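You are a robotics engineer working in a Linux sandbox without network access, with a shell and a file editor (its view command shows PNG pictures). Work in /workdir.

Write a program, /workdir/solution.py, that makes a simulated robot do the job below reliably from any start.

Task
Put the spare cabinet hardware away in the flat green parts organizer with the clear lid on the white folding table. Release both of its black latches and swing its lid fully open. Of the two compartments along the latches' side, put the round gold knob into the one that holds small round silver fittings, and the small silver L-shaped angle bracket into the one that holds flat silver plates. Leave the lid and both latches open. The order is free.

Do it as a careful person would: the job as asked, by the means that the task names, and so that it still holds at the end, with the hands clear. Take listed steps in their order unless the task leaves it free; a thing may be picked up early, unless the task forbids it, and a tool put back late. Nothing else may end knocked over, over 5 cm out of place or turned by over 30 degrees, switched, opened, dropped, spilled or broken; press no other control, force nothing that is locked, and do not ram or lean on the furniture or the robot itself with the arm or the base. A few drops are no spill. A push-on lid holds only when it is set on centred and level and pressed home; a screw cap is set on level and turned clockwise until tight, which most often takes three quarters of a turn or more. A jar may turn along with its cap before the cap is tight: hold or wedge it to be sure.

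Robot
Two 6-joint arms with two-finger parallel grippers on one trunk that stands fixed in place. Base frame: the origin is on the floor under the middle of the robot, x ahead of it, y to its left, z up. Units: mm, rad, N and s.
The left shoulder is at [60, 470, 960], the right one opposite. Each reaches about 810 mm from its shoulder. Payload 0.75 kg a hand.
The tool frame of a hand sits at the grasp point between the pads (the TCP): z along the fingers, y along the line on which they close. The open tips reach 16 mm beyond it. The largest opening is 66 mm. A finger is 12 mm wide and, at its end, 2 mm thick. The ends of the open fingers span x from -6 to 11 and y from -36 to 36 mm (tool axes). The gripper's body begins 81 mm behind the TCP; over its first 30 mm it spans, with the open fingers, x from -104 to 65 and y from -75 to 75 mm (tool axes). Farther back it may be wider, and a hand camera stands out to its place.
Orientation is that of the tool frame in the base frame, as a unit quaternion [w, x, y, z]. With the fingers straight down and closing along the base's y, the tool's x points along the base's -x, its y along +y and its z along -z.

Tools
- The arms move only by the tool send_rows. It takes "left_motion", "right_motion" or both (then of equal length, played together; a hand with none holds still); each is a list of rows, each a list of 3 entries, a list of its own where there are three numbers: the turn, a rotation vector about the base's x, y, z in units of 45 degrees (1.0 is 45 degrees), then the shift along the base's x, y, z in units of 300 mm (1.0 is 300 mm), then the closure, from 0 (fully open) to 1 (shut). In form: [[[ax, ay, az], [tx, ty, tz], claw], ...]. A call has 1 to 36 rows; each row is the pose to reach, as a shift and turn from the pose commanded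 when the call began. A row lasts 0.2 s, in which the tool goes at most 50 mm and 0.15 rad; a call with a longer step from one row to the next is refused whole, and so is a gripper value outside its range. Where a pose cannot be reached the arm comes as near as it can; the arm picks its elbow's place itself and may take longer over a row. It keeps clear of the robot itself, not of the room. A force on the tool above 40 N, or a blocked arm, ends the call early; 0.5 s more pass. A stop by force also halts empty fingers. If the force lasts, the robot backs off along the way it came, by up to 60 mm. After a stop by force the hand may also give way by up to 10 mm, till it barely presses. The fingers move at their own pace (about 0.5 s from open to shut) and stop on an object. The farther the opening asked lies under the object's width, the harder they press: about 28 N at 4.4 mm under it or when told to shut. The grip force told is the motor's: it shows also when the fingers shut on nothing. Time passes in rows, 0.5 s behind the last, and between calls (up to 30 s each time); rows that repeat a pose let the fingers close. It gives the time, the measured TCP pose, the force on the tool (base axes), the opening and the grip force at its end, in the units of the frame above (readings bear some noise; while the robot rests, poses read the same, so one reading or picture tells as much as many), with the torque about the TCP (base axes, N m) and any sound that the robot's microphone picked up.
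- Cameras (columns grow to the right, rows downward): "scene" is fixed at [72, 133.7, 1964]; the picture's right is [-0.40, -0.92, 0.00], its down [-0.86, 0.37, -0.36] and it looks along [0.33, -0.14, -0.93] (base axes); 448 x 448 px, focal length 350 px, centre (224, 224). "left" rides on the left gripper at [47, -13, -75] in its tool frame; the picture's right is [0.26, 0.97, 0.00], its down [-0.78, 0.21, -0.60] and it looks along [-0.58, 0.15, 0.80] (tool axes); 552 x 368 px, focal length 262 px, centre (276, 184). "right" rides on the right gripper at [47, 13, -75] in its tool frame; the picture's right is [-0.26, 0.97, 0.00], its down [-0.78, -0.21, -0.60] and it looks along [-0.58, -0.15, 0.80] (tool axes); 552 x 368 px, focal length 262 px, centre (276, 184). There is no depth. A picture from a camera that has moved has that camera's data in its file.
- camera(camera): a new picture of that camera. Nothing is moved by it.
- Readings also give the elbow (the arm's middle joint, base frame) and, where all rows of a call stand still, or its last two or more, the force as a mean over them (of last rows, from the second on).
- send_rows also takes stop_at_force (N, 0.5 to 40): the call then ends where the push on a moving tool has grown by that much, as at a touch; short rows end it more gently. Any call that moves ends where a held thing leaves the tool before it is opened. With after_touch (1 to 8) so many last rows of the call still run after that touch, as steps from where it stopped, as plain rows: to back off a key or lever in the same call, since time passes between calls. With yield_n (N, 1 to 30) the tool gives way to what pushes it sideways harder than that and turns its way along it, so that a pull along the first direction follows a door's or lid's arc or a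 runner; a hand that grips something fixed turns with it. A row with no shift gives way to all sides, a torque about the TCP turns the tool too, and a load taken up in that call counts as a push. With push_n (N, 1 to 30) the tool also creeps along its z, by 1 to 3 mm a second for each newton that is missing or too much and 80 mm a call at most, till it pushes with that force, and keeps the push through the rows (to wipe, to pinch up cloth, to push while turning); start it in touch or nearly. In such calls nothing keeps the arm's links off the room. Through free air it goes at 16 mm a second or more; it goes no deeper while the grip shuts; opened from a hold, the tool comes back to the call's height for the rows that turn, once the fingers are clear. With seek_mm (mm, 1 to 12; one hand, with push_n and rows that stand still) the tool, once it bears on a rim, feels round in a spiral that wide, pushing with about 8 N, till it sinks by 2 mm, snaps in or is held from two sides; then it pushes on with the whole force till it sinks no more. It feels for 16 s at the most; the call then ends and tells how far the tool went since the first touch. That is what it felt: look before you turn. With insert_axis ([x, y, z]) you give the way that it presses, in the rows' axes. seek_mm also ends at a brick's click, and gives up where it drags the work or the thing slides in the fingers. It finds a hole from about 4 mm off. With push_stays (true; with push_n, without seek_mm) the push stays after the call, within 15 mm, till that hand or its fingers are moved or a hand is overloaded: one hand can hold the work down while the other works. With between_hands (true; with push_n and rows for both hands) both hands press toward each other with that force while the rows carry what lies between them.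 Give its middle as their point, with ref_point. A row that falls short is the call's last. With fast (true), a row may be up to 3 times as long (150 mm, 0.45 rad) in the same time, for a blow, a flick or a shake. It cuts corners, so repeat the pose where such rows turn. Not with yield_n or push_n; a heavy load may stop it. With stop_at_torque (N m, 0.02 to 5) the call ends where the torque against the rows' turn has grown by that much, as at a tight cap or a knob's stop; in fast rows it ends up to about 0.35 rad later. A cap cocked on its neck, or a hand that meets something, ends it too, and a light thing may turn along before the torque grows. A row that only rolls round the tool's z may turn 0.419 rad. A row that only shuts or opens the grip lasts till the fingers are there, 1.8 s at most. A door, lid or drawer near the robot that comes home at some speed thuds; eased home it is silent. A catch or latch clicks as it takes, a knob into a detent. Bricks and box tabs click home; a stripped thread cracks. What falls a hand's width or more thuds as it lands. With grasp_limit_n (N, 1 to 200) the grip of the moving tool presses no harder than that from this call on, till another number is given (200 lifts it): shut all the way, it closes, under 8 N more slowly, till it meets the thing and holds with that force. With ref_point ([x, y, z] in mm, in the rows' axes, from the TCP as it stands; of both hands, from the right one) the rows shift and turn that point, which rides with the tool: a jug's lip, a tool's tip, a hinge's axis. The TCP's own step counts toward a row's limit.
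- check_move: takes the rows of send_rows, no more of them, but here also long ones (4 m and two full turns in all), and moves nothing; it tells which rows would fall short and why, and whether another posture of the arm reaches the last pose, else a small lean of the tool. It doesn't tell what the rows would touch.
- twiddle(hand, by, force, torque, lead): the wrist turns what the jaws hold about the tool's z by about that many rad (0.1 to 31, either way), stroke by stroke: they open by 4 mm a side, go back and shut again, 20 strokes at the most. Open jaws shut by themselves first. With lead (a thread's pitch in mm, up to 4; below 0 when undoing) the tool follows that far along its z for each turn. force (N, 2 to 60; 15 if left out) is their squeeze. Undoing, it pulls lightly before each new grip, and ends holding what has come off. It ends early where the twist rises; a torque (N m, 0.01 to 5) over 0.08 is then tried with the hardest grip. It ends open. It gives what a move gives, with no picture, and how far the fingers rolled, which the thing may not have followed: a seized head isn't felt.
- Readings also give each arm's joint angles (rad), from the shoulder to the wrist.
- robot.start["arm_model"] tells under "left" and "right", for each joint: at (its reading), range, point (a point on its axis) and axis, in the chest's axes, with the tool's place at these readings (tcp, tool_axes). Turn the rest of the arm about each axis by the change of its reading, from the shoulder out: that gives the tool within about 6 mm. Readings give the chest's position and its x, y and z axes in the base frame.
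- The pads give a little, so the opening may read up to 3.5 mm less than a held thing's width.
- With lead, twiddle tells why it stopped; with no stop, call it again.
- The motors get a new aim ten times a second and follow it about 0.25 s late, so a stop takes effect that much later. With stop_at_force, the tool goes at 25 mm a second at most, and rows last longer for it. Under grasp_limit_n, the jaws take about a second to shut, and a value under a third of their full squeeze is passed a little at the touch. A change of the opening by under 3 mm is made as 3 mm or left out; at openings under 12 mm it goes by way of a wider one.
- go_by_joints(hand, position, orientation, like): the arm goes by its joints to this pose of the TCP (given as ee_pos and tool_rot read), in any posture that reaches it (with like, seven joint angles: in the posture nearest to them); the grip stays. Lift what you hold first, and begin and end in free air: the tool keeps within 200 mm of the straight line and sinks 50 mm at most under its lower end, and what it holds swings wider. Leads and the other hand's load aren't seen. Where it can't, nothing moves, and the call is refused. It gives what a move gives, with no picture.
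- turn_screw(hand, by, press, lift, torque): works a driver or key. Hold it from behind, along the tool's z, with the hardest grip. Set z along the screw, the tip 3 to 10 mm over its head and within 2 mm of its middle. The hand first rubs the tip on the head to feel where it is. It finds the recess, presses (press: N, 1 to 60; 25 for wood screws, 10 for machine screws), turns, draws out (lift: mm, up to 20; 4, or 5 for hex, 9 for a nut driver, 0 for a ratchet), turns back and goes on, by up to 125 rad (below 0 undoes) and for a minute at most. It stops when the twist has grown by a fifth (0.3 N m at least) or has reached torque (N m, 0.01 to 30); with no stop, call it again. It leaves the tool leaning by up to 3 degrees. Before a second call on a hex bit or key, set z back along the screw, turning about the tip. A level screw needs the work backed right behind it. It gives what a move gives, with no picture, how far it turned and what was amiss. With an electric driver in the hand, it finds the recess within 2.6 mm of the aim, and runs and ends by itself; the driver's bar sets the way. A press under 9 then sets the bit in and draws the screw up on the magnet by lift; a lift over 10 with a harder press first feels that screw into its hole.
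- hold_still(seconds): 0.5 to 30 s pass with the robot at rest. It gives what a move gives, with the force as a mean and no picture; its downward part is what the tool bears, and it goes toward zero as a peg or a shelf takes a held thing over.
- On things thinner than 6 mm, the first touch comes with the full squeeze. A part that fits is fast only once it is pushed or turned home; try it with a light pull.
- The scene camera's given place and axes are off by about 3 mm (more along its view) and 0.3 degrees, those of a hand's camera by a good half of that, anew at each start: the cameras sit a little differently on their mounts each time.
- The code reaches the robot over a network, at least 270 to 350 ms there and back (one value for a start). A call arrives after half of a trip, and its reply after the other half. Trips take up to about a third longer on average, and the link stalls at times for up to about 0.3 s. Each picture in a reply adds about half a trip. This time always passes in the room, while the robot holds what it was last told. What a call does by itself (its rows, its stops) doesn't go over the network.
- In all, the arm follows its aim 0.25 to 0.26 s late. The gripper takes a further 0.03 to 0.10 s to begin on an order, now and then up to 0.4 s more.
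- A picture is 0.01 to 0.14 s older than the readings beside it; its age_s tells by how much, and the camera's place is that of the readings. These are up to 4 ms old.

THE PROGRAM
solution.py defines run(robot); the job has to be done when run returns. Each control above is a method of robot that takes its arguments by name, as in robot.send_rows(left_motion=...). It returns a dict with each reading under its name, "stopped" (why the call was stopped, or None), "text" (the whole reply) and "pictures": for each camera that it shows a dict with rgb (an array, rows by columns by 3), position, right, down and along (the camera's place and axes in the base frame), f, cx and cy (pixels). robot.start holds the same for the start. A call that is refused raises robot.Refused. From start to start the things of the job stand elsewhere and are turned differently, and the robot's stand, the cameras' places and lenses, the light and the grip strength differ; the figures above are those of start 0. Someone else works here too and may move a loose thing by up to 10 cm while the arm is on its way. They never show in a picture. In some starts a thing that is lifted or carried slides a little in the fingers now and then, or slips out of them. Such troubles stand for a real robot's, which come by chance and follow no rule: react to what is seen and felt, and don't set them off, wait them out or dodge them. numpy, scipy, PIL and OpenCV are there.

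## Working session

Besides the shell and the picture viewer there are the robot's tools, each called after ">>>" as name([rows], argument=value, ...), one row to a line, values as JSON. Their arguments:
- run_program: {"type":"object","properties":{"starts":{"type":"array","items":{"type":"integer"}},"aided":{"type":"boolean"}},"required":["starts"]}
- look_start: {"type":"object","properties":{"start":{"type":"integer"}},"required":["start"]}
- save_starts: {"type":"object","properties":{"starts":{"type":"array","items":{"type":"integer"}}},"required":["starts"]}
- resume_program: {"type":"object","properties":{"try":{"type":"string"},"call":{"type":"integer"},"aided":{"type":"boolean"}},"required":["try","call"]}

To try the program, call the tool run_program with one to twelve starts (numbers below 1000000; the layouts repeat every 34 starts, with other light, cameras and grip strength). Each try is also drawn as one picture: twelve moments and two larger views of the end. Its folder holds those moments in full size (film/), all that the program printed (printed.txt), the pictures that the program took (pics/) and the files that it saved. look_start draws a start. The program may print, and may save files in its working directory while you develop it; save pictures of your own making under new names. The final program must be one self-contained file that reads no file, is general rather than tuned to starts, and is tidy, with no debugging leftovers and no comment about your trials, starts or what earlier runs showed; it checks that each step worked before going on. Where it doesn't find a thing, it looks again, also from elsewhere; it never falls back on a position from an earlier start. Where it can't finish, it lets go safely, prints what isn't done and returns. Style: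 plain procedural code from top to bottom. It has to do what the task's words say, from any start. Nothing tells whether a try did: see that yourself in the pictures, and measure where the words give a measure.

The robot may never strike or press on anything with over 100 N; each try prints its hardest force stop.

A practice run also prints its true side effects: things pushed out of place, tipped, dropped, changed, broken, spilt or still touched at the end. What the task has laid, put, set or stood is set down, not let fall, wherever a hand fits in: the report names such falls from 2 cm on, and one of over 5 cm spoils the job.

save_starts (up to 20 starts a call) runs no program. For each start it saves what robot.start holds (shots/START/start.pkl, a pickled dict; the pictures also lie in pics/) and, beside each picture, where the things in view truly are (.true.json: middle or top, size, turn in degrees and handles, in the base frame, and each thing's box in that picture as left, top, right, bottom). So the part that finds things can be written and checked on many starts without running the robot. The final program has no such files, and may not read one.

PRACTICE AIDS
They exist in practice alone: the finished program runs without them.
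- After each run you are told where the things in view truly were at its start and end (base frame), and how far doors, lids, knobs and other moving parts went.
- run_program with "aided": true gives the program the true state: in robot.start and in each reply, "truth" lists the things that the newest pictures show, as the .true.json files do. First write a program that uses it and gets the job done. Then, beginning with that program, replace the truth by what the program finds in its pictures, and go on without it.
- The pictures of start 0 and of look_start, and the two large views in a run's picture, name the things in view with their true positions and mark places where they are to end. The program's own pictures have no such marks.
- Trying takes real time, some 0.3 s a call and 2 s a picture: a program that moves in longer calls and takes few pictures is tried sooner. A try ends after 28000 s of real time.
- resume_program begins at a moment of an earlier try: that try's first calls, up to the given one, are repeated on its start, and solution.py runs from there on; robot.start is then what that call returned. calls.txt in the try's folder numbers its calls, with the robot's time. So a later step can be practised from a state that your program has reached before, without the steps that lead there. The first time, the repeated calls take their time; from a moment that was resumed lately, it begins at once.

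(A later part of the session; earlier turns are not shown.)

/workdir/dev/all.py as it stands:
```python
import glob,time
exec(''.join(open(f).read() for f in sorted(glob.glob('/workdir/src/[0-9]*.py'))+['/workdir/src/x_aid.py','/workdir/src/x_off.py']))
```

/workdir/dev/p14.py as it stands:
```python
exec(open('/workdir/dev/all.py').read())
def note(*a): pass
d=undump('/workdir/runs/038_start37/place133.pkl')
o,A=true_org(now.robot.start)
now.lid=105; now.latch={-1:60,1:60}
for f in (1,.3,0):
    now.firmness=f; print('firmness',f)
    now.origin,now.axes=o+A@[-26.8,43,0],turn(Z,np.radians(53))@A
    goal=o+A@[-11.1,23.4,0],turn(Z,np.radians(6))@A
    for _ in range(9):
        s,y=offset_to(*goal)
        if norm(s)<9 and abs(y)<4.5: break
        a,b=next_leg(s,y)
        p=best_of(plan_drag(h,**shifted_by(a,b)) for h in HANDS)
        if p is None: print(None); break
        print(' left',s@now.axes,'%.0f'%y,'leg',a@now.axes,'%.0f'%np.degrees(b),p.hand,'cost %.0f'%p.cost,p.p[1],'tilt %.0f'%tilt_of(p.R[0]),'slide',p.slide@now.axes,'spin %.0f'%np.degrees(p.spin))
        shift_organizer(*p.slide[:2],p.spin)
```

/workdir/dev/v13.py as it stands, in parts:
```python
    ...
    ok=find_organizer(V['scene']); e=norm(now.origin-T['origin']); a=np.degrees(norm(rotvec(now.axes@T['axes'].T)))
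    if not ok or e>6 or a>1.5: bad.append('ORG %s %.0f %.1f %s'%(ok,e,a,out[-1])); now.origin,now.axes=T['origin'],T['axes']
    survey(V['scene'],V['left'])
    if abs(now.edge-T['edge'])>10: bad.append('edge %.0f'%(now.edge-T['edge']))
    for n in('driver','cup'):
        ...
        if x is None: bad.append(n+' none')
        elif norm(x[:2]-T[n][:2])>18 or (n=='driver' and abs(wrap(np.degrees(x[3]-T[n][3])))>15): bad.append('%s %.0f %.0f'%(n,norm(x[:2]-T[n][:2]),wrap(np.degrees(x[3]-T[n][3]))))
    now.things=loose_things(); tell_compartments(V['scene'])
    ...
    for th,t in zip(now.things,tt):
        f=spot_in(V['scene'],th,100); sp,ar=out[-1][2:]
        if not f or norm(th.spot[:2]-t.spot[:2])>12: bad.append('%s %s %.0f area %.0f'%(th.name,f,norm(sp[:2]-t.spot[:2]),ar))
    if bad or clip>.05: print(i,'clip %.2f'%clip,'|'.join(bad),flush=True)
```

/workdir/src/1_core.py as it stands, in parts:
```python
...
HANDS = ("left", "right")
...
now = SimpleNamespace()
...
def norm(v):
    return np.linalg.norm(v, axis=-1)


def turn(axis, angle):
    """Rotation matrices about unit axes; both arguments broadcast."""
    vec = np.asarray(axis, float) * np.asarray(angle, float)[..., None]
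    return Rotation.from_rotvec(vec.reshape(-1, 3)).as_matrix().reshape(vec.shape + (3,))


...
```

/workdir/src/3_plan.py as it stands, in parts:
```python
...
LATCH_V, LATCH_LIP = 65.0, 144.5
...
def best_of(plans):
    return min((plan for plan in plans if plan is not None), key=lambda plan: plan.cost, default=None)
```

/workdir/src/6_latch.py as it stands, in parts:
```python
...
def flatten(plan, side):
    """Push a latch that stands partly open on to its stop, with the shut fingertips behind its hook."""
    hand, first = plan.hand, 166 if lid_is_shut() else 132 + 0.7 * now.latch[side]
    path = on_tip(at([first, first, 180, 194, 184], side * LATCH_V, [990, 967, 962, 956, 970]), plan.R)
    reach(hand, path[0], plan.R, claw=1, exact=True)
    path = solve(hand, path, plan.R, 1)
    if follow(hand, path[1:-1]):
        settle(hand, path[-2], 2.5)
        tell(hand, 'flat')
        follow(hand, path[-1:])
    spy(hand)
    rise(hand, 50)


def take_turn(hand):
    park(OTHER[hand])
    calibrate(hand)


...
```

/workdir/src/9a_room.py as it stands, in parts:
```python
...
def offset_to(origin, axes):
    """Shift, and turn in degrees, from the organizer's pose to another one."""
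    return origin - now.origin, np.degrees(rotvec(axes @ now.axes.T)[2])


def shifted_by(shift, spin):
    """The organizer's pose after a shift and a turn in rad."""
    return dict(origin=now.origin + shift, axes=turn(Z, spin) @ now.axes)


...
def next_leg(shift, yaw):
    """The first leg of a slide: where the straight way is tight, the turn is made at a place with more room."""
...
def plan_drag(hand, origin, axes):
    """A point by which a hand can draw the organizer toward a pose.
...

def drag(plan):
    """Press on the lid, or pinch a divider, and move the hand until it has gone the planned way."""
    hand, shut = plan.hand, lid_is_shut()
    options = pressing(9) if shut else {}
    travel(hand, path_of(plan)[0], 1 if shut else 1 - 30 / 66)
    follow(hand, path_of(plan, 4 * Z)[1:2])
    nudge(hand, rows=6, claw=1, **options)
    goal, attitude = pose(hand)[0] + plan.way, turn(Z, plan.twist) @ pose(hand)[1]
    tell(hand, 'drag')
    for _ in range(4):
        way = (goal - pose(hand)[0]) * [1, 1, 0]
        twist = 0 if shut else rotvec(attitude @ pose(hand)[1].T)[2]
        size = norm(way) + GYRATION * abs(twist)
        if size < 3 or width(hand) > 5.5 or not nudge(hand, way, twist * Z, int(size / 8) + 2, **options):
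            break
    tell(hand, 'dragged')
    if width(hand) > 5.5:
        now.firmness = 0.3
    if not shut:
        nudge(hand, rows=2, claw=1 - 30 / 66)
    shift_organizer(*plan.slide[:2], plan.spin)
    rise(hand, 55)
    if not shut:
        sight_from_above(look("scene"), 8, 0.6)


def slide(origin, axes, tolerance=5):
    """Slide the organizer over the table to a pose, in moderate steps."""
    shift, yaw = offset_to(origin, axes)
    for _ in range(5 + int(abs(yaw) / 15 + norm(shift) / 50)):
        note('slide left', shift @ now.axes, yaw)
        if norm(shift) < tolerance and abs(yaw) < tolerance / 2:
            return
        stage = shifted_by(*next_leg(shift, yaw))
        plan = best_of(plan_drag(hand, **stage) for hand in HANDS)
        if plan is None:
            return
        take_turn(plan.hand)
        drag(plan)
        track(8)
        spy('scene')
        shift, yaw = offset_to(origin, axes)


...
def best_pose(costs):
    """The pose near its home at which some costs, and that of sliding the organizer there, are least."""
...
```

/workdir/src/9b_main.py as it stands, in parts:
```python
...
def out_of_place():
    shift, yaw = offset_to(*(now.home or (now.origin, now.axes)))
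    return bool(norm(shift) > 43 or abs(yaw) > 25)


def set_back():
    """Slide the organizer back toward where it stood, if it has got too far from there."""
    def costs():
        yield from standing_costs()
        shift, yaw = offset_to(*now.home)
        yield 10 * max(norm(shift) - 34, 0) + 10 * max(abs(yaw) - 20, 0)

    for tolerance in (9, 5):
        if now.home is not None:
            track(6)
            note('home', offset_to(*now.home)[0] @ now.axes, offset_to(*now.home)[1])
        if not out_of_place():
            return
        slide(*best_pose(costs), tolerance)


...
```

```bash
cd /workdir; python - <<'E'
s=open('src/9a_room.py').read()
old=s[s.index("        stage = shifted_by(*next_leg(shift, yaw))"):s.index("        take_turn(plan.hand)\n        drag(plan)")]
new='''        plan = plan_leg(*next_leg(shift, yaw))
        if plan is None:
            return
'''
s=s.replace(old,new)
s=s.replace('''def drag(plan):''','''def plan_leg(shift, spin):
    """The drag that gains most for its cost: over a whole leg of a slide, or over a part of it."""
    best = None
    for share in (1, 0.6, 0.3):
        if best is None or best.cost > 15 / share:
            plan = best_of(plan_drag(hand, **shifted_by(share * shift, share * spin)) for hand in HANDS)
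            if plan is not None:
                plan.cost = (plan.cost + 10) / share
            best = best_of([best, plan])
    return best


def drag(plan):''')
open('src/9a_room.py','w').write(s)
s=open('src/9b_main.py').read()
s=s.replace('''        yield 10 * max(norm(shift) - 34, 0) + 10 * max(abs(yaw) - 20, 0)
''','''        yield 10 * max(norm(shift) - 34, 0) + 10 * max(abs(yaw) - 20, 0) + abs(offset_to(*present)[1])
''').replace('''        if not out_of_place():
            return
        slide(*best_pose(costs), tolerance)''','''        if not out_of_place():
            return
        present = now.origin, now.axes
        slide(*best_pose(costs), tolerance)''')
open('src/9b_main.py','w').write(s)
s=open('src/6_latch.py').read()
s=s.replace("[first, first, 180, 194, 184], side * LATCH_V, [990, 967, 962, 956, 970]","[first, first, 181, 192, 182], side * LATCH_V, [990, 967, 959, 943, 966]")
open('src/6_latch.py','w').write(s)
s=open('dev/p14.py').read()
s=s.replace("p=best_of(plan_drag(h,**shifted_by(a,b)) for h in HANDS)","p=plan_leg(a,b)").replace("goal=o+A@[-11.1,23.4,0],turn(Z,np.radians(6))@A","goal=o+A@[10,30,0],turn(Z,np.radians(20))@A")
open('dev/p14.py','w').write(s)
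E
time OMP_NUM_THREADS=1 python dev/p14.py; (OMP_NUM_THREADS=1 python dev/v13.py 0 > dev/a0.txt 2>&1 & OMP_NUM_THREADS=1 python dev/v13.py 1 > dev/a1.txt 2>&1; wait); cat dev/a0.txt dev/a1.txt | cut -c1-160
```

```text
firmness 1
 left [ 11.8 -37.2   0. ] -33 leg [  8.9 -28.2   0. ] -25 right cost 22 [ -2.   35.1 942. ] tilt 10 slide [  8.9 -28.2   0. ] spin -25
 left [ 6.4 -7.   0. ] -8 leg [ 6.4 -7.   0. ] -8 right cost 16 [ -2.   84.8 942.5] tilt 20 slide [ 6.4 -7.  -0. ] spin -8
firmness 0.3
 left [ 11.8 -37.2   0. ] -33 leg [  8.9 -28.2   0. ] -25 right cost 28 [114.9   0.  942. ] tilt 10 slide [  4.9 -37.9   0. ] spin -20
 left [6.2 2.9 0. ] -13 leg [6.2 2.9 0. ] -13 right cost 27 [ -2.   82.1 942. ] tilt 10 slide [14.1  1.7 -0. ] spin -8
 left [-8.   0.2  0. ] -6 leg [-8.   0.2  0. ] -6 right cost 23 [ -2.   37.8 942.5] tilt 20 slide [-5.4  0.2  0. ] spin -1
firmness 0
 left [ 11.8 -37.2   0. ] -33 leg [  8.9 -28.2   0. ] -25 right cost 35 [114.9   0.  942. ] tilt 10 slide [  3.5 -42.1   0. ] spin -18
 left [6.4 7.2 0. ] -15 leg [6.4 7.2 0. ] -15 right cost 35 [ -2.   79.5 941. ] tilt 0 slide [19.8  5.   0. ] spin -6
 left [-13.5   0.8   0. ] -9 leg [-13.5   0.8   0. ] -9 right cost 31 [ -2.  -29.7 942.5] tilt 30 slide [-17.9   1.5   0. ] spin -2
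 left [ 4.4 -0.5  0. ] -7 leg [ 4.4 -0.5  0. ] -7 right cost 23 [ -2.   82.1 942. ] tilt 10 slide [10.2 -0.9  0. ] spin -3
0 clip 0.00 knob False 902 area -1000000|bracket False 920 area -1000000
2 clip 0.00 ORG True 6 0.1 ('organizer', np.float64(39483.685853606454), [np.float32(0.91625655), np.float32(0.36910498)])|cup 23 4|knob False 845 area -1000000
4 clip 0.00 knob False 1055 area -1000000|bracket False 1049 area -1000000
6 clip 0.00 ORG True 6 0.7 ('organizer', np.float64(36627.980517687945), [np.float32(0.3304653), np.float32(0.85171515)])|edge -12|knob False 1082 area -1000000
8 clip 0.01 knob False 952 area -1000000|bracket False 943 area -1000000
10 clip 0.01 knob False 721 area -1000000|bracket False 778 area -1000000
12 clip 0.01 edge -14|knob False 1110 area -1000000|bracket False 1080 area -1000000
14 clip 0.01 ORG True 7 0.6 ('organizer', np.float64(42504.749354895794), [np.float32(0.8915345), np.float32(0.37002164)])|knob False 902 area -1000000|bracket 
16 clip 0.00 knob False 931 area -1000000|bracket False 905 area -1000000
18 clip 0.01 edge -12|cup 30 104|knob False 1178 area -1000000|bracket False 1104 area -1000000
20 clip 0.01 ORG True 10 0.5 ('organizer', np.float64(38358.534145535195), [np.float32(0.34033734), np.float32(0.877734)])|knob False 812 area -1000000|bracket 
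22 clip 0.01 cup 19 -86|knob False 1009 area -1000000|bracket False 955 area -1000000
24 clip 0.15 ORG True 11 0.1 ('organizer', np.float64(36089.18979849826), [np.float32(0.19832377), np.float32(0.7755136)])|knob False 1007 area -1000000|bracket
26 clip 0.00 knob False 989 area -1000000|bracket False 961 area -1000000
28 clip 0.00 ORG True 7 0.5 ('organizer', np.float64(34721.29866804792), [np.float32(0.8581602), np.float32(0.319246)])|knob False 1068 area -1000000|bracket Fa
30 clip 0.02 ORG True 7 0.7 ('organizer', np.float64(37607.374377220876), [np.float32(0.94056344), np.float32(0.34626776)])|edge -16|knob False 961 area -100000
32 clip 0.01 knob False 940 area -1000000|bracket False 944 area -1000000
34 clip 0.00 ORG True 7 0.5 ('organizer', np.float64(33545.40280594211), [np.float32(0.95754826), np.float32(0.36718947)])|knob False 902 area -1000000|bracket 
36 clip 0.00 ORG True 7 1.2 ('organizer', np.float64(43250.97143110503), [np.float32(0.3629352), np.float32(0.803422)])|cup 22 91|knob False 845 area -1000000|b
38 clip 0.00 knob False 1055 area -1000000|bracket False 1049 area -1000000
40 clip 0.00 ORG True 8 0.4 ('organizer', np.float64(37666.76658150374), [np.float32(0.30684876), np.float32(0.86201316)])|knob False 1082 area -1000000|bracket
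42 clip 0.01 knob False 952 area -1000000|bracket False 943 area -1000000
44 clip 0.00 knob False 721 area -1000000|bracket False 778 area -1000000
46 clip 0.00 edge -16|knob False 1110 area -1000000|bracket False 1080 area -1000000
48 clip 0.00 cup 23 -82|knob False 902 area -1000000|bracket False 888 area -1000000
50 clip 0.00 knob False 931 area -1000000|bracket False 905 area -1000000
52 clip 0.00 ORG True 13 0.4 ('organizer', np.float64(37722.16362187774), [np.float32(0.2984681), np.float32(0.771602)])|cup 29 8|knob False 1178 area -1000000|
54 clip 0.00 knob False 812 area -1000000|bracket False 787 area -1000000
56 clip 0.03 cup 19 2|knob False 1009 area -1000000|bracket False 955 area -1000000
58 clip 0.00 knob False 1007 area -1000000|bracket False 996 area -1000000
60 clip 0.00 knob False 989 area -1000000|bracket False 961 area -1000000
62 clip 0.00 knob False 1068 area -1000000|bracket False 1051 area -1000000
64 clip 0.03 knob False 961 area -1000000|bracket False 957 area -1000000
66 clip 0.02 knob False 940 area -1000000|bracket False 944 area -1000000
68 clip 0.00 knob False 902 area -1000000|bracket False 920 area -1000000
70 clip 0.00 cup 28 7|knob False 845 area -1000000|bracket False 836 area -1000000
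72 clip 0.01 knob False 1055 area -1000000|bracket False 1049 area -1000000
74 clip 0.00 edge -20|knob False 1082 area -1000000|bracket False 1060 area -1000000
76 clip 0.00 knob False 952 area -1000000|bracket False 943 area -1000000
78 clip 0.00 ORG True 8 0.3 ('organizer', np.float64(40396.44241023888), [np.float32(0.3889671), np.float32(0.9355111)])|knob False 721 area -1000000|bracket Fa
80 clip 0.00 ORG True 6 0.3 ('organizer', np.float64(37343.06131421833), [np.float32(0.3991917), np.float32(0.75028044)])|edge -12|knob False 1110 area -1000000
82 clip 0.00 knob False 902 area -1000000|bracket False 888 area -1000000
84 clip 0.00 knob False 931 area -1000000|bracket False 905 area -1000000
86 clip 0.00 edge -12|cup 29 98|knob False 1178 area -1000000|bracket False 1104 area -1000000
88 clip 0.00 knob False 812 area -1000000|bracket False 787 area -1000000
90 clip 0.00 cup 19 -89|knob False 1009 area -1000000|bracket False 955 area -1000000
92 clip 0.00 knob False 1007 area -1000000|bracket False 996 area -1000000
94 clip 0.00 knob False 989 area -1000000|bracket False 961 area -1000000
96 clip 0.00 ORG True 10 0.1 ('organizer', np.float64(31574.257934805773), [np.float32(0.353279), np.float32(0.8477168)])|knob False 1068 area -1000000|bracket 
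98 clip 0.00 ORG True 8 0.2 ('organizer', np.float64(39156.38259060974), [np.float32(0.36904404), np.float32(0.9726734)])|edge -12|knob False 961 area -1000000|
100 clip 0.00 ORG True 10 0.6 ('organizer', np.float64(37709.196079783025), [np.float32(0.8943211), np.float32(0.32571167)])|knob False 940 area -1000000|bracke
1 clip 0.07 knob False 964 area -1000000|bracket False 936 area -1000000
3 clip 0.00 ORG True 10 1.1 ('organizer', np.float64(42010.88310031934), [np.float32(0.8046924), np.float32(0.30830708)])|knob False 774 area -1000000|bracket F
5 clip 0.02 cup 34 180|knob False 868 area -1000000|bracket False 840 area -1000000
7 clip 0.00 knob False 967 area -1000000|bracket False 939 area -1000000
9 clip 0.01 knob False 938 area -1000000|bracket False 903 area -1000000
11 clip 0.00 knob False 1013 area -1000000|bracket False 998 area -1000000
13 clip 0.00 ORG True 8 0.1 ('organizer', np.float64(39628.91096384863), [np.float32(0.40849915), np.float32(0.9345818)])|knob False 942 area -1000000|bracket F
15 clip 0.00 edge -14|knob False 879 area -1000000|bracket False 939 area -1000000
17 clip 0.00 edge -16|knob False 940 area -1000000|bracket False 901 area -1000000
19 clip 0.01 edge -18|knob False 972 area -1000000|bracket False 908 area -1000000
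21 clip 0.00 knob False 942 area -1000000|bracket False 886 area -1000000
23 clip 0.00 knob False 821 area -1000000|bracket False 783 area -1000000
25 clip 0.03 knob False 799 area -1000000|bracket False 801 area -1000000
27 clip 0.00 cup 39 3|knob False 989 area -1000000|bracket False 960 area -1000000
29 clip 0.00 knob False 971 area -1000000|bracket False 944 area -1000000
31 clip 0.02 cup 23 -90|knob False 993 area -1000000|bracket False 965 area -1000000
33 clip 0.00 knob False 826 area -1000000|bracket False 772 area -1000000
35 clip 0.00 ORG True 7 0.3 ('organizer', np.float64(41298.19869893501), [np.float32(0.94941354), np.float32(0.38850018)])|knob False 964 area -1000000|bracket 
37 clip 0.00 ORG True 9 1.1 ('organizer', np.float64(43032.743852626554), [np.float32(0.8205008), np.float32(0.32799646)])|edge 12|knob False 774 area -1000000|
39 clip 0.02 cup 31 89|knob False 868 area -1000000|bracket False 840 area -1000000
41 clip 0.00 ORG True 6 0.8 ('organizer', np.float64(39045.25149873007), [np.float32(0.38997382), np.float32(0.91936845)])|knob False 967 area -1000000|bracket 
43 clip 0.00 ORG True 13 0.5 ('organizer', np.float64(36536.54383445801), [np.float32(0.82427615), np.float32(0.30400726)])|driver 20 -1|knob False 938 area -10
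45 clip 0.00 edge -12|knob False 1013 area -1000000|bracket False 998 area -1000000
47 clip 0.18 edge -12|knob False 942 area -1000000|bracket False 926 area -1000000
49 clip 0.00 ORG True 7 0.3 ('organizer', np.float64(37174.41068192485), [np.float32(0.8946308), np.float32(0.32706788)])|knob False 879 area -1000000|bracket F
51 clip 0.00 cup 28 -4|knob False 940 area -1000000|bracket False 901 area -1000000
53 clip 0.00 ORG True 9 0.3 ('organizer', np.float64(37454.468796424364), [np.float32(0.8674476), np.float32(0.3906742)])|knob False 972 area -1000000|bracket F
55 clip 0.00 ORG True 8 0.4 ('organizer', np.float64(39382.161603951274), [np.float32(0.9455282), np.float32(0.40070912)])|knob False 942 area -1000000|bracket 
57 clip 0.00 ORG True 7 0.3 ('organizer', np.float64(39071.73922846295), [np.float32(0.34051585), np.float32(0.8367298)])|knob False 821 area -1000000|bracket F
59 clip 0.00 ORG True 8 0.1 ('organizer', np.float64(38501.41066606208), [np.float32(0.2751026), np.float32(0.89686716)])|edge -14|knob False 799 area -1000000|
61 clip 0.00 cup 38 3|knob False 989 area -1000000|bracket False 960 area -1000000
63 clip 0.02 knob False 971 area -1000000|bracket False 944 area -1000000
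65 clip 0.00 ORG True 10 0.6 ('organizer', np.float64(41278.0016351472), [np.float32(0.8327167), np.float32(0.33822536)])|edge -14|knob False 993 area -1000000|
67 clip 0.03 ORG True 10 0.1 ('organizer', np.float64(35391.15730354593), [np.float32(0.3205661), np.float32(0.8369076)])|knob False 826 area -1000000|bracket F
69 clip 0.00 knob False 964 area -1000000|bracket False 936 area -1000000
71 clip 0.00 ORG True 9 0.4 ('organizer', np.float64(40403.501477080805), [np.float32(0.93909377), np.float32(0.34607923)])|knob False 774 area -1000000|bracket
73 clip 0.00 cup 21 166|knob False 868 area -1000000|bracket False 840 area -1000000
75 clip 0.00 ORG True 7 0.2 ('organizer', np.float64(41001.09551708087), [np.float32(0.9081396), np.float32(0.2552218)])|knob False 967 area -1000000|bracket Fa
77 clip 0.01 knob False 938 area -1000000|bracket False 903 area -1000000
79 clip 0.00 edge -18|knob False 1013 area -1000000|bracket False 998 area -1000000
81 clip 0.00 knob False 942 area -1000000|bracket False 926 area -1000000
83 clip 0.11 knob False 879 area -1000000|bracket False 939 area -1000000
85 clip 0.00 cup 31 -5|knob False 940 area -1000000|bracket False 901 area -1000000
87 clip 0.01 edge -16|knob False 972 area -1000000|bracket False 908 area -1000000
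89 clip 0.00 knob False 942 area -1000000|bracket False 886 area -1000000
91 clip 0.01 cup 22 -92|knob False 821 area -1000000|bracket False 783 area -1000000
93 clip 0.01 ORG True 6 0.0 ('organizer', np.float64(38165.30894493675), [np.float32(0.8620616), np.float32(0.25782415)])|knob False 799 area -1000000|bracket F
95 clip 0.00 edge -20|knob False 989 area -1000000|bracket False 960 area -1000000
97 clip 0.00 edge -20|knob False 971 area -1000000|bracket False 944 area -1000000
99 clip 0.01 ORG True 9 0.1 ('organizer', np.float64(38338.68408399002), [np.float32(0.384586), np.float32(0.8925618)])|knob False 993 area -1000000|bracket Fal
101 clip 0.00 knob False 826 area -1000000|bracket False 772 area -1000000
real	0m8.516s
user	0m8.364s
sys	0m0.056s
```

```bash
cd /workdir; ./mk e22; sed -i "s/spot_in(V\['scene'\],th,100)/spot_in(V['scene'],th,350)/; s/e>6 or a>1.5/e>15 or a>2/; s/T\['edge'\])>10/T['edge'])>22/; s/>18 or (n/>40 or (n/; s/if bad or clip>.05/if bad/; s/)>12: bad/)>16: bad/" dev/v13.py; (OMP_NUM_THREADS=1 python dev/v13.py 0 > dev/a0.txt 2>&1 & OMP_NUM_THREADS=1 python dev/v13.py 1 > dev/a1.txt 2>&1; wait); cat dev/a0.txt dev/a1.txt | cut -c1-120 | head -30
```

```text
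82 clip 0.00 knob False 6 area 58
47 clip 0.18 bracket False 454 area -148
```

>>> run_program(starts=[37,13,23,24,25,27,28,29], aided=true)

```text
start 37: the program ran to its end; ended at 1122 s after 377 calls; force stops 0; side effects: none; picture: runs/039_start37/film.png
truly, at the start (base frame, mm): organizer left latch middle [600.0, -196.0, 957.0], turned to 0.0 degrees (shut 0.0, open 60.0); organizer right latch middle [518.0, -96.0, 957.0], turned to 0.0 degrees (shut 0.0, open 60.0); organizer lid middle [437.0, -246.0, 970.0], turned to -0.0 degrees (shut 0.0, open 105.0); brass cabinet knob middle [444.0, 15.0, 893.0], turned -28.0 degrees; organizer's front right compartment top [458.0, -155.0, 884.0], turned 131.0 degrees; angle bracket middle [345.0, 3.0, 900.0], turned -180.0 degrees; organizer's front left compartment top [531.0, -243.0, 884.0], turned 131.0 degrees; impact driver middle [430.0, -500.0, 1018.0], turned 10.0 degrees; impact driver chuck middle [509.0, -486.0, 1071.0], turned to 0.0 degrees (shut 0.0, open 360.0); impact driver battery middle [435.0, -499.0, 908.0], turned 10.0 degrees; door damper middle [390.0, -364.0, 891.0], turned 131.0 degrees; plinth clip pack middle [450.0, 390.0, 896.0], turned 0.0 degrees; impact driver battery release catch middle [494.0, -489.0, 908.0], turned to -0.0 degrees (shut 0.0, open 14.0); green parts cup middle [370.0, 260.0, 935.0], turned -90.0 degrees; fluted dowel middle [330.0, -291.0, 889.0], turned 134.0 degrees; door damper middle [439.0, -324.0, 891.0], turned 133.0 degrees
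truly, at the end (base frame, mm): organizer left latch middle [571.0, -116.0, 941.0], turned to 60.0 degrees (shut 0.0, open 60.0); organizer right latch middle [466.0, -38.0, 941.0], turned to 59.9 degrees (shut 0.0, open 60.0); organizer lid middle [291.0, -385.0, 1111.0], turned to 97.2 degrees (shut 0.0, open 105.0); brass cabinet knob middle [414.0, -130.0, 897.0], turned 18.0 degrees; organizer's front right compartment top [406.0, -133.0, 884.0], turned 146.0 degrees; angle bracket middle [507.0, -196.0, 907.0], turned -3.0 degrees; organizer's front left compartment top [498.0, -200.0, 884.0], turned 146.0 degrees; impact driver middle [430.0, -500.0, 1018.0], turned 10.0 degrees; impact driver chuck middle [509.0, -486.0, 1071.0], turned to 0.0 degrees (shut 0.0, open 360.0); twist drill bit middle [350.0, -670.0, 884.0], turned -90.0 degrees; impact driver battery middle [435.0, -499.0, 908.0], turned 10.0 degrees; impact driver battery release catch middle [494.0, -489.0, 908.0], turned to -0.0 degrees (shut 0.0, open 14.0); lid middle [600.0, -690.0, 1120.0], turned -90.0 degrees; door damper middle [399.0, -343.0, 891.0], turned 143.0 degrees; fluted dowel middle [322.0, -284.0, 889.0], turned 145.0 degrees; plinth clip pack middle [450.0, 390.0, 896.0], turned 0.0 degrees
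truly, parts that move: organizer left latch turns from 0 (shut) to 60 (open) degrees: 0 at the start, 0 to 60 on the way, 60 at the end; organizer right latch turns from 0 (shut) to 60 (open) degrees: 0 at the start, 0 to 60 on the way, 59.9 at the end; organizer lid turns from 0 (shut) to 105 (open) degrees: -0 at the start, -0 to 105 on the way, 97.2 at the end; impact driver chuck turns from 0 (shut) to 360 (open) degrees: 0 at the start, 0 to 0 on the way, 0 at the end; impact driver battery release catch turns from 0 (shut) to 14 (open) degrees: -0 at the start, -0 to -0 on the way, -0 at the end
Setback: the lid hasn't stayed open.
Setback: the lid doesn't open.
Setback: the lid doesn't open.
Setback: the lid doesn't open.
Not done: the lid isn't fully open.
cpu 533 t 1121

start 13: the program ran to its end; ended at 582 s after 278 calls; force stops 1, the hardest at 40 N; side effects: none; picture: runs/039_start13/film.png
truly, at the start (base frame, mm): organizer left latch middle [454.0, -182.0, 957.0], turned to 0.0 degrees (shut 0.0, open 60.0); organizer right latch middle [584.0, -189.0, 957.0], turned to 0.0 degrees (shut 0.0, open 60.0); organizer lid middle [528.0, -28.0, 970.0], turned to -0.0 degrees (shut 0.0, open 105.0); brass cabinet knob middle [443.0, 190.0, 893.0], turned 149.0 degrees; angle bracket middle [376.0, 189.0, 900.0], turned -51.0 degrees; organizer's front left compartment top [467.0, -99.0, 884.0], turned -1.0 degrees; green parts cup middle [370.0, 460.0, 935.0], turned -90.0 degrees; impact driver middle [430.0, -300.0, 1018.0], turned 10.0 degrees; cam fitting middle [355.0, 475.0, 890.0], turned -95.0 degrees; cam fitting middle [354.0, 446.0, 890.0], turned -88.0 degrees; twist drill bit middle [350.0, -470.0, 884.0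], turned -90.0 degrees; cam fitting middle [385.0, 475.0, 890.0], turned -93.0 degrees; cam fitting middle [386.0, 444.0, 890.0], turned -93.0 degrees; impact driver chuck middle [509.0, -286.0, 1071.0], turned to 0.0 degrees (shut 0.0, open 360.0); carpenter pencil middle [367.0, 380.0, 883.0], turned 0.0 degrees; lid middle [600.0, -490.0, 1120.0], turned -90.0 degrees
truly, at the end (base frame, mm): organizer left latch middle [375.0, -162.0, 941.0], turned to 60.0 degrees (shut 0.0, open 60.0); organizer right latch middle [496.0, -211.0, 941.0], turned to 60.0 degrees (shut 0.0, open 60.0); organizer lid middle [587.0, 188.0, 1105.0], turned to 105.0 degrees (shut 0.0, open 105.0); brass cabinet knob middle [530.0, -107.0, 897.0], turned -177.0 degrees; organizer's front right compartment top [530.0, -104.0, 884.0], turned -20.0 degrees; angle bracket middle [429.0, -56.0, 907.0], turned -176.0 degrees; organizer's front left compartment top [425.0, -62.0, 884.0], turned -20.0 degrees; green parts cup middle [370.0, 460.0, 935.0], turned -90.0 degrees; twist drill bit middle [350.0, -470.0, 884.0], turned -90.0 degrees; plinth clip pack middle [450.0, 590.0, 896.0], turned 0.0 degrees; impact driver middle [428.0, -305.0, 1018.0], turned 9.0 degrees; carpenter pencil middle [368.0, 380.0, 883.0], turned 0.0 degrees; impact driver chuck middle [507.0, -293.0, 1071.0], turned to -0.0 degrees (shut 0.0, open 360.0); water bottle middle [600.0, -490.0, 1001.0], turned -90.0 degrees; cup hinge middle [400.0, 300.0, 888.0], turned -30.0 degrees; impact driver battery middle [433.0, -304.0, 908.0], turned 9.0 degrees
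truly, parts that move: organizer left latch turns from 0 (shut) to 60 (open) degrees: 0 at the start, 0 to 60 on the way, 60 at the end; organizer right latch turns from 0 (shut) to 60 (open) degrees: 0 at the start, 0 to 60 on the way, 60 at the end; organizer lid turns from 0 (shut) to 105 (open) degrees: -0 at the start, -0 to 105 on the way, 105 at the end; impact driver chuck turns from 0 (shut) to 360 (open) degrees: 0 at the start, 0 to 0 on the way, -0 at the end; impact driver battery release catch turns from 0 (shut) to 14 (open) degrees: -0 at the start, -0 to -0 on the way, -0 at the end; impact driver direction switch slides from 0 (shut) to 7 (open) mm: 0 at the start, 0 to 0 on the way, 0 at the end; impact driver trigger slides from 0 (shut) to 8 (open) mm: -0 at the start, -0 to -0 on the way, -0 at the end
cpu 174 t 578

start 23: the program ran to its end; ended at 369 s after 209 calls; force stops 0; side effects: none; picture: runs/039_start23/film.png
truly, at the start (base frame, mm): organizer left latch middle [209.0, -91.0, 957.0], turned to 0.0 degrees (shut 0.0, open 60.0); organizer right latch middle [223.0, -220.0, 957.0], turned to 0.0 degrees (shut 0.0, open 60.0); organizer lid middle [373.0, -138.0, 970.0], turned to -0.0 degrees (shut 0.0, open 105.0); brass cabinet knob middle [407.0, 74.0, 893.0], turned -51.0 degrees; organizer's front right compartment top [306.0, -203.0, 884.0], turned -82.0 degrees; angle bracket middle [273.0, 60.0, 900.0], turned -145.0 degrees; organizer's front left compartment top [293.0, -90.0, 884.0], turned -82.0 degrees; impact driver middle [380.0, -450.0, 1018.0], turned 10.0 degrees; impact driver chuck middle [459.0, -436.0, 1071.0], turned to 0.0 degrees (shut 0.0, open 360.0); impact driver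 battery middle [385.0, -449.0, 908.0], turned 10.0 degrees; green parts cup middle [320.0, 310.0, 935.0], turned -90.0 degrees; plinth clip pack middle [400.0, 440.0, 896.0], turned 0.0 degrees; impact driver battery release catch middle [444.0, -439.0, 908.0], turned to -0.0 degrees (shut 0.0, open 14.0); cam fitting middle [305.0, 325.0, 890.0], turned -95.0 degrees; lid middle [550.0, -640.0, 1120.0], turned -90.0 degrees; cam fitting middle [335.0, 325.0, 890.0], turned -93.0 degrees
truly, at the end (base frame, mm): organizer left latch middle [146.0, -106.0, 941.0], turned to 60.0 degrees (shut 0.0, open 60.0); organizer right latch middle [177.0, -232.0, 941.0], turned to 60.0 degrees (shut 0.0, open 60.0); organizer lid middle [552.0, -73.0, 1106.0], turned to 104.1 degrees (shut 0.0, open 105.0); brass cabinet knob middle [285.0, -197.0, 897.0], turned -116.0 degrees; organizer's front right compartment top [283.0, -198.0, 884.0], turned -74.0 degrees; angle bracket middle [261.0, -86.0, 908.0], turned -155.0 degrees; organizer's front left compartment top [256.0, -87.0, 884.0], turned -74.0 degrees; impact driver middle [380.0, -450.0, 1018.0], turned 10.0 degrees; impact driver trigger middle [413.0, -444.0, 1025.0], slid to -0.0 (shut 0.0, open 8.0); impact driver chuck middle [459.0, -436.0, 1071.0], turned to 0.0 degrees (shut 0.0, open 360.0); twist drill bit middle [300.0, -620.0, 884.0], turned -90.0 degrees; lid middle [550.0, -640.0, 1120.0], turned -90.0 degrees; impact driver battery middle [385.0, -449.0, 908.0], turned 10.0 degrees; plinth clip pack middle [400.0, 440.0, 896.0], turned 0.0 degrees; green parts cup middle [320.0, 310.0, 935.0], turned -90.0 degrees; impact driver battery release catch middle [444.0, -439.0, 908.0], turned to -0.0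 degrees (shut 0.0, open 14.0)
truly, parts that move: organizer left latch turns from 0 (shut) to 60 (open) degrees: 0 at the start, 0 to 60 on the way, 60 at the end; organizer right latch turns from 0 (shut) to 60 (open) degrees: 0 at the start, 0 to 60 on the way, 60 at the end; organizer lid turns from 0 (shut) to 105 (open) degrees: -0 at the start, -0 to 104.1 on the way, 104.1 at the end; impact driver chuck turns from 0 (shut) to 360 (open) degrees: 0 at the start, 0 to 0 on the way, 0 at the end; impact driver battery release catch turns from 0 (shut) to 14 (open) degrees: -0 at the start, -0 to -0 on the way, -0 at the end; impact driver direction switch slides from 0 (shut) to 7 (open) mm: 0 at the start, 0 to 0 on the way, 0 at the end; blue drill direction switch slides from 0 (shut) to 7 (open) mm: 0 at the start, 0 to 0 on the way, 0 at the end; impact driver trigger slides from 0 (shut) to 8 (open) mm: -0 at the start, -0 to -0 on the way, -0 at the end
cpu 84 t 365

start 24: the program ran to its end; ended at 636 s after 305 calls; force stops 0; side effects: none; picture: runs/039_start24/film.png
truly, at the start (base frame, mm): organizer left latch middle [445.0, -142.0, 957.0], turned to 0.0 degrees (shut 0.0, open 60.0); organizer right latch middle [575.0, -130.0, 957.0], turned to 0.0 degrees (shut 0.0, open 60.0); organizer lid middle [495.0, 21.0, 970.0], turned to -0.0 degrees (shut 0.0, open 105.0); brass cabinet knob middle [496.0, 242.0, 893.0], turned 1.0 degrees; organizer's front right compartment top [559.0, -47.0, 884.0], turned 7.0 degrees; angle bracket middle [372.0, 261.0, 900.0], turned 149.0 degrees; organizer's front left compartment top [445.0, -58.0, 884.0], turned 7.0 degrees; green parts cup middle [420.0, 510.0, 935.0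], turned -90.0 degrees; twist drill bit middle [400.0, -420.0, 884.0], turned -90.0 degrees; cam fitting middle [436.0, 494.0, 890.0], turned -93.0 degrees; carpenter pencil middle [417.0, 430.0, 883.0], turned 0.0 degrees; cam fitting middle [435.0, 525.0, 890.0], turned -93.0 degrees; impact driver middle [480.0, -250.0, 1018.0], turned 10.0 degrees; impact driver direction switch middle [491.0, -252.0, 1039.0], slid to 0.0 (shut 0.0, open 7.0); cup hinge middle [450.0, 350.0, 888.0], turned -30.0 degrees; impact driver chuck middle [559.0, -236.0, 1071.0], turned to 0.0 degrees (shut 0.0, open 360.0)
truly, at the end (base frame, mm): organizer left latch middle [353.0, -125.0, 941.0], turned to 60.0 degrees (shut 0.0, open 60.0); organizer right latch middle [477.0, -165.0, 941.0], turned to 60.0 degrees (shut 0.0, open 60.0); organizer lid middle [541.0, 238.0, 1105.0], turned to 104.7 degrees (shut 0.0, open 105.0); brass cabinet knob middle [521.0, -54.0, 898.0], turned -142.0 degrees; organizer's front right compartment top [504.0, -57.0, 884.0], turned -16.0 degrees; angle bracket middle [403.0, 2.0, 910.0], turned 25.0 degrees; organizer's front left compartment top [396.0, -21.0, 884.0], turned -16.0 degrees; green parts cup middle [420.0, 510.0, 935.0], turned -90.0 degrees; twist drill bit middle [400.0, -420.0, 884.0], turned -90.0 degrees; carpenter pencil middle [418.0, 435.0, 883.0], turned 5.0 degrees; plinth clip pack middle [500.0, 640.0, 896.0], turned 0.0 degrees; impact driver middle [479.0, -254.0, 1018.0], turned 13.0 degrees; cup hinge middle [450.0, 350.0, 888.0], turned -30.0 degrees
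truly, parts that move: organizer left latch turns from 0 (shut) to 60 (open) degrees: 0 at the start, 0 to 60 on the way, 60 at the end; organizer right latch turns from 0 (shut) to 60 (open) degrees: 0 at the start, 0 to 60 on the way, 60 at the end; organizer lid turns from 0 (shut) to 105 (open) degrees: -0 at the start, -0 to 104.7 on the way, 104.7 at the end; impact driver direction switch slides from 0 (shut) to 7 (open) mm: 0 at the start, 0 to 0 on the way, 0 at the end; impact driver chuck turns from 0 (shut) to 360 (open) degrees: 0 at the start, 0 to 0 on the way, 0 at the end; impact driver battery release catch turns from 0 (shut) to 14 (open) degrees: -0 at the start, -0 to -0 on the way, -0 at the end; impact driver trigger slides from 0 (shut) to 8 (open) mm: -0 at the start, -0 to -0 on the way, -0 at the end; open hinge carton front flap turns from 0 (shut) to 120 (open) degrees: 62 at the start, 60.9 to 62 on the way, 60.9 at the end
cpu 185 t 632

start 25: the program ran to its end; ended at 255 s after 163 calls; force stops 0; side effects: none; picture: runs/039_start25/film.png
truly, at the start (base frame, mm): organizer left latch middle [233.0, -51.0, 957.0], turned to 0.0 degrees (shut 0.0, open 60.0); organizer right latch middle [231.0, -181.0, 957.0], turned to 0.0 degrees (shut 0.0, open 60.0); organizer lid middle [390.0, -119.0, 970.0], turned to -0.0 degrees (shut 0.0, open 105.0); brass cabinet knob middle [405.0, 52.0, 893.0], turned -142.0 degrees; angle bracket middle [312.0, 73.0, 900.0], turned 115.0 degrees; impact driver middle [380.0, -450.0, 1018.0], turned 10.0 degrees; impact driver chuck middle [459.0, -436.0, 1071.0], turned to 0.0 degrees (shut 0.0, open 360.0); impact driver battery middle [385.0, -449.0, 908.0],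 turned 10.0 degrees; plinth clip pack middle [400.0, 440.0, 896.0], turned 0.0 degrees; green parts cup middle [320.0, 310.0, 935.0], turned -90.0 degrees; lid middle [550.0, -640.0, 1120.0], turned -90.0 degrees; cam fitting middle [305.0, 325.0, 890.0], turned -95.0 degrees; cam fitting middle [335.0, 325.0, 890.0], turned -93.0 degrees; twist drill bit middle [300.0, -620.0, 884.0], turned -90.0 degrees; cam fitting middle [304.0, 296.0, 890.0], turned -88.0 degrees; cam fitting middle [336.0, 294.0, 890.0], turned -93.0 degrees
truly, at the end (base frame, mm): organizer left latch middle [189.0, -57.0, 941.0], turned to 60.0 degrees (shut 0.0, open 60.0); organizer right latch middle [174.0, -186.0, 941.0], turned to 60.0 degrees (shut 0.0, open 60.0); organizer lid middle [583.0, -167.0, 1105.0], turned to 105.0 degrees (shut 0.0, open 105.0); brass cabinet knob middle [284.0, -186.0, 897.0], turned -8.0 degrees; organizer's front right compartment top [286.0, -191.0, 884.0], turned -94.0 degrees; angle bracket middle [300.0, -79.0, 906.0], turned 170.0 degrees; organizer's front left compartment top [298.0, -77.0, 884.0], turned -94.0 degrees; impact driver middle [380.0, -450.0, 1018.0], turned 10.0 degrees; impact driver chuck middle [459.0, -436.0, 1071.0], turned to 0.0 degrees (shut 0.0, open 360.0); twist drill bit middle [300.0, -620.0, 884.0], turned -90.0 degrees; lid middle [550.0, -640.0, 1120.0], turned -90.0 degrees; impact driver battery middle [385.0, -449.0, 908.0], turned 10.0 degrees; plinth clip pack middle [400.0, 440.0, 896.0], turned 0.0 degrees; green parts cup middle [320.0, 310.0, 935.0], turned -90.0 degrees; water bottle middle [550.0, -640.0, 1001.0], turned -90.0 degrees; cam fitting middle [305.0, 325.0, 890.0], turned -95.0 degrees
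truly, parts that move: organizer left latch turns from 0 (shut) to 60 (open) degrees: 0 at the start, 0 to 60 on the way, 60 at the end; organizer right latch turns from 0 (shut) to 60 (open) degrees: 0 at the start, 0 to 60 on the way, 60 at the end; organizer lid turns from 0 (shut) to 105 (open) degrees: -0 at the start, -0 to 105 on the way, 105 at the end; impact driver chuck turns from 0 (shut) to 360 (open) degrees: 0 at the start, 0 to 0 on the way, 0 at the end
cpu 31 t 251

start 27: the program ran to its end; ended at 521 s after 282 calls; force stops 1, the hardest at 40 N; side effects: none; picture: runs/039_start27/film.png
truly, at the start (base frame, mm): organizer left latch middle [562.0, 139.0, 957.0], turned to 0.0 degrees (shut 0.0, open 60.0); organizer right latch middle [432.0, 138.0, 957.0], turned to 0.0 degrees (shut 0.0, open 60.0); organizer lid middle [498.0, -19.0, 970.0], turned to -0.0 degrees (shut 0.0, open 105.0); brass cabinet knob middle [546.0, 207.0, 893.0], turned -70.0 degrees; organizer's front right compartment top [441.0, 55.0, 884.0], turned -178.0 degrees; angle bracket middle [475.0, 200.0, 900.0], turned 175.0 degrees; organizer's front left compartment top [555.0, 55.0, 884.0], turned -178.0 degrees; green parts cup middle [470.0, 460.0, 935.0], turned -90.0 degrees; twist drill bit middle [450.0, -470.0, 884.0], turned -90.0 degrees; impact driver middle [530.0, -300.0, 1018.0], turned 10.0 degrees; cam fitting middle [485.0, 475.0, 890.0], turned -93.0 degrees; cam fitting middle [486.0, 444.0, 890.0], turned -93.0 degrees; carpenter pencil middle [467.0, 380.0, 883.0], turned 0.0 degrees; impact driver chuck middle [609.0, -286.0, 1071.0], turned to 0.0 degrees (shut 0.0, open 360.0); cup hinge middle [500.0,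 300.0, 888.0], turned -30.0 degrees; plinth clip pack middle [550.0, 590.0, 896.0], turned 0.0 degrees
truly, at the end (base frame, mm): organizer left latch middle [505.0, 201.0, 941.0], turned to 60.0 degrees (shut 0.0, open 60.0); organizer right latch middle [379.0, 170.0, 941.0], turned to 60.0 degrees (shut 0.0, open 60.0); organizer lid middle [535.0, -199.0, 1108.0], turned to 102.2 degrees (shut 0.0, open 105.0); brass cabinet knob middle [414.0, 68.0, 897.0], turned -6.0 degrees; organizer's front right compartment top [413.0, 64.0, 884.0], turned -164.0 degrees; angle bracket middle [518.0, 86.0, 907.0], turned -128.0 degrees; organizer's front left compartment top [523.0, 91.0, 884.0], turned -164.0 degrees; twist drill bit middle [450.0, -470.0, 884.0], turned -90.0 degrees; impact driver middle [530.0, -300.0, 1018.0], turned 10.0 degrees
truly, parts that move: organizer left latch turns from 0 (shut) to 60 (open) degrees: 0 at the start, 0 to 60 on the way, 60 at the end; organizer right latch turns from 0 (shut) to 60 (open) degrees: 0 at the start, 0 to 60 on the way, 60 at the end; organizer lid turns from 0 (shut) to 105 (open) degrees: -0 at the start, -0 to 102.2 on the way, 102.2 at the end; impact driver chuck turns from 0 (shut) to 360 (open) degrees: 0 at the start, 0 to 0 on the way, 0 at the end; impact driver battery release catch turns from 0 (shut) to 14 (open) degrees: -0 at the start, -0 to -0 on the way, -0 at the end; impact driver direction switch slides from 0 (shut) to 7 (open) mm: 0 at the start, 0 to 0 on the way, 0 at the end; impact driver trigger slides from 0 (shut) to 8 (open) mm: -0 at the start, -0 to -0 on the way, -0 at the end
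cpu 99 t 516

start 28: the program ran to its end; ended at 642 s after 310 calls; force stops 0; side effects: brass cabinet knob was let fall 3 cm into its place; picture: runs/039_start28/film.png
truly, at the start (base frame, mm): organizer left latch middle [454.0, -121.0, 957.0], turned to 0.0 degrees (shut 0.0, open 60.0); organizer right latch middle [583.0, -107.0, 957.0], turned to 0.0 degrees (shut 0.0, open 60.0); organizer lid middle [501.0, 43.0, 970.0], turned to -0.0 degrees (shut 0.0, open 105.0); brass cabinet knob middle [505.0, 304.0, 893.0], turned 104.0 degrees; angle bracket middle [445.0, 302.0, 900.0], turned 10.0 degrees; green parts cup middle [470.0, 560.0, 935.0], turned -90.0 degrees; carpenter pencil middle [467.0, 480.0, 883.0], turned 0.0 degrees; twist drill bit middle [450.0, -370.0, 884.0], turned -90.0 degrees; cam fitting middle [485.0, 575.0, 890.0], turned -93.0 degrees; cup hinge middle [500.0, 400.0, 888.0], turned -30.0 degrees; impact driver middle [530.0, -200.0, 1018.0], turned 10.0 degrees; plinth clip pack middle [550.0, 690.0, 896.0], turned 0.0 degrees; impact driver chuck middle [609.0, -186.0, 1071.0], turned to 0.0 degrees (shut 0.0, open 360.0); hinge pack middle [640.0, 452.0, 893.0], turned 1.0 degrees; hinge pack middle [660.0, 475.0, 919.0], turned 9.0 degrees; door damper middle [428.0, 147.0, 891.0], turned 8.0 degrees
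truly, at the end (base frame, mm): organizer left latch middle [391.0, -93.0, 941.0], turned to 60.0 degrees (shut 0.0, open 60.0); organizer right latch middle [517.0, -124.0, 941.0], turned to 59.3 degrees (shut 0.0, open 60.0); organizer lid middle [552.0, 282.0, 1105.0], turned to 104.6 degrees (shut 0.0, open 105.0); brass cabinet knob middle [536.0, -18.0, 897.0], turned 77.0 degrees; organizer's front right compartment top [536.0, -14.0, 884.0], turned -12.0 degrees; angle bracket middle [427.0, 10.0, 914.0], turned 69.0 degrees; organizer's front left compartment top [426.0, 13.0, 884.0], turned -12.0 degrees; green parts cup middle [470.0, 560.0, 935.0], turned -90.0 degrees; carpenter pencil middle [468.0, 480.0, 883.0], turned 0.0 degrees; twist drill bit middle [450.0, -370.0, 884.0], turned -90.0 degrees; cup hinge middle [500.0, 400.0, 888.0], turned -30.0 degrees
truly, parts that move: organizer left latch turns from 0 (shut) to 60 (open) degrees: 0 at the start, 0 to 60 on the way, 60 at the end; organizer right latch turns from 0 (shut) to 60 (open) degrees: 0 at the start, 0 to 59.3 on the way, 59.3 at the end; organizer lid turns from 0 (shut) to 105 (open) degrees: -0 at the start, -0 to 104.6 on the way, 104.6 at the end; impact driver chuck turns from 0 (shut) to 360 (open) degrees: 0 at the start, 0 to 0 on the way, 0 at the end; impact driver battery release catch turns from 0 (shut) to 14 (open) degrees: -0 at the start, -0 to -0 on the way, -0 at the end; open hinge carton right flap turns from 0 (shut) to 120 (open) degrees: 92 at the start, 92 to 92.1 on the way, 92.1 at the end; open hinge carton front flap turns from 0 (shut) to 120 (open) degrees: 62 at the start, 60.8 to 62 on the way, 60.8 at the end
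cpu 162 t 638

start 29: the program ran to its end; ended at 417 s after 241 calls; force stops 1, the hardest at 40 N; side effects: none; picture: runs/039_start29/film.png
truly, at the start (base frame, mm): organizer left latch middle [438.0, 137.0, 957.0], turned to 0.0 degrees (shut 0.0, open 60.0); organizer right latch middle [314.0, 98.0, 957.0], turned to 0.0 degrees (shut 0.0, open 60.0); organizer lid middle [423.0, -33.0, 970.0], turned to -0.0 degrees (shut 0.0, open 105.0); brass cabinet knob middle [447.0, 219.0, 893.0], turned 145.0 degrees; organizer's front right compartment top [347.0, 21.0, 884.0], turned -161.0 degrees; angle bracket middle [356.0, 211.0, 900.0], turned -71.0 degrees; green parts cup middle [370.0, 460.0, 935.0], turned -90.0 degrees; impact driver middle [430.0, -300.0, 1018.0], turned 10.0 degrees; impact driver trigger middle [463.0, -294.0, 1025.0], slid to -0.0 (shut 0.0, open 8.0); cam fitting middle [355.0, 475.0, 890.0], turned -95.0 degrees; cam fitting middle [354.0, 446.0, 890.0], turned -88.0 degrees; twist drill bit middle [350.0, -470.0, 884.0], turned -90.0 degrees; cam fitting middle [385.0, 475.0, 890.0], turned -93.0 degrees; cam fitting middle [386.0, 444.0, 890.0], turned -93.0 degrees; impact driver chuck middle [509.0, -286.0, 1071.0], turned to 0.0 degrees (shut 0.0, open 360.0); carpenter pencil middle [367.0, 380.0, 883.0], turned 0.0 degrees
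truly, at the end (base frame, mm): organizer left latch middle [419.0, 185.0, 941.0], turned to 60.0 degrees (shut 0.0, open 60.0); organizer right latch middle [294.0, 151.0, 941.0], turned to 60.0 degrees (shut 0.0, open 60.0); organizer lid middle [460.0, -222.0, 1105.0], turned to 105.0 degrees (shut 0.0, open 105.0); brass cabinet knob middle [333.0, 48.0, 897.0], turned 163.0 degrees; organizer's front right compartment top [330.0, 46.0, 884.0], turned -163.0 degrees; angle bracket middle [439.0, 81.0, 906.0], turned -83.0 degrees; organizer's front left compartment top [440.0, 75.0, 884.0], turned -163.0 degrees; twist drill bit middle [350.0, -470.0, 884.0], turned -90.0 degrees; impact driver middle [430.0, -300.0, 1018.0], turned 10.0 degrees; lid middle [600.0, -490.0, 1120.0], turned -90.0 degrees; impact driver chuck middle [509.0, -286.0, 1071.0], turned to 0.0 degrees (shut 0.0, open 360.0); water bottle middle [600.0, -490.0, 1001.0], turned -90.0 degrees; cup hinge middle [390.0, 295.0, 888.0], turned -30.0 degrees; impact driver battery middle [435.0, -299.0, 908.0], turned 10.0 degrees
truly, parts that move: organizer left latch turns from 0 (shut) to 60 (open) degrees: 0 at the start, 0 to 60 on the way, 60 at the end; organizer right latch turns from 0 (shut) to 60 (open) degrees: 0 at the start, 0 to 60 on the way, 60 at the end; organizer lid turns from 0 (shut) to 105 (open) degrees: -0 at the start, -0 to 105 on the way, 105 at the end; impact driver trigger slides from 0 (shut) to 8 (open) mm: -0 at the start, -0 to -0 on the way, -0 at the end; impact driver chuck turns from 0 (shut) to 360 (open) degrees: 0 at the start, 0 to 0 on the way, 0 at the end; open hinge carton front flap turns from 0 (shut) to 120 (open) degrees: 61.6 at the start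, 61.3 to 61.6 on the way, 61.3 at the end; open hinge carton right flap turns from 0 (shut) to 120 (open) degrees: 92 at the start, 92 to 92.1 on the way, 92.1 at the end; impact driver battery release catch turns from 0 (shut) to 14 (open) degrees: -0 at the start, -0 to -0 on the way, -0 at the end
cpu 81 t 413
```

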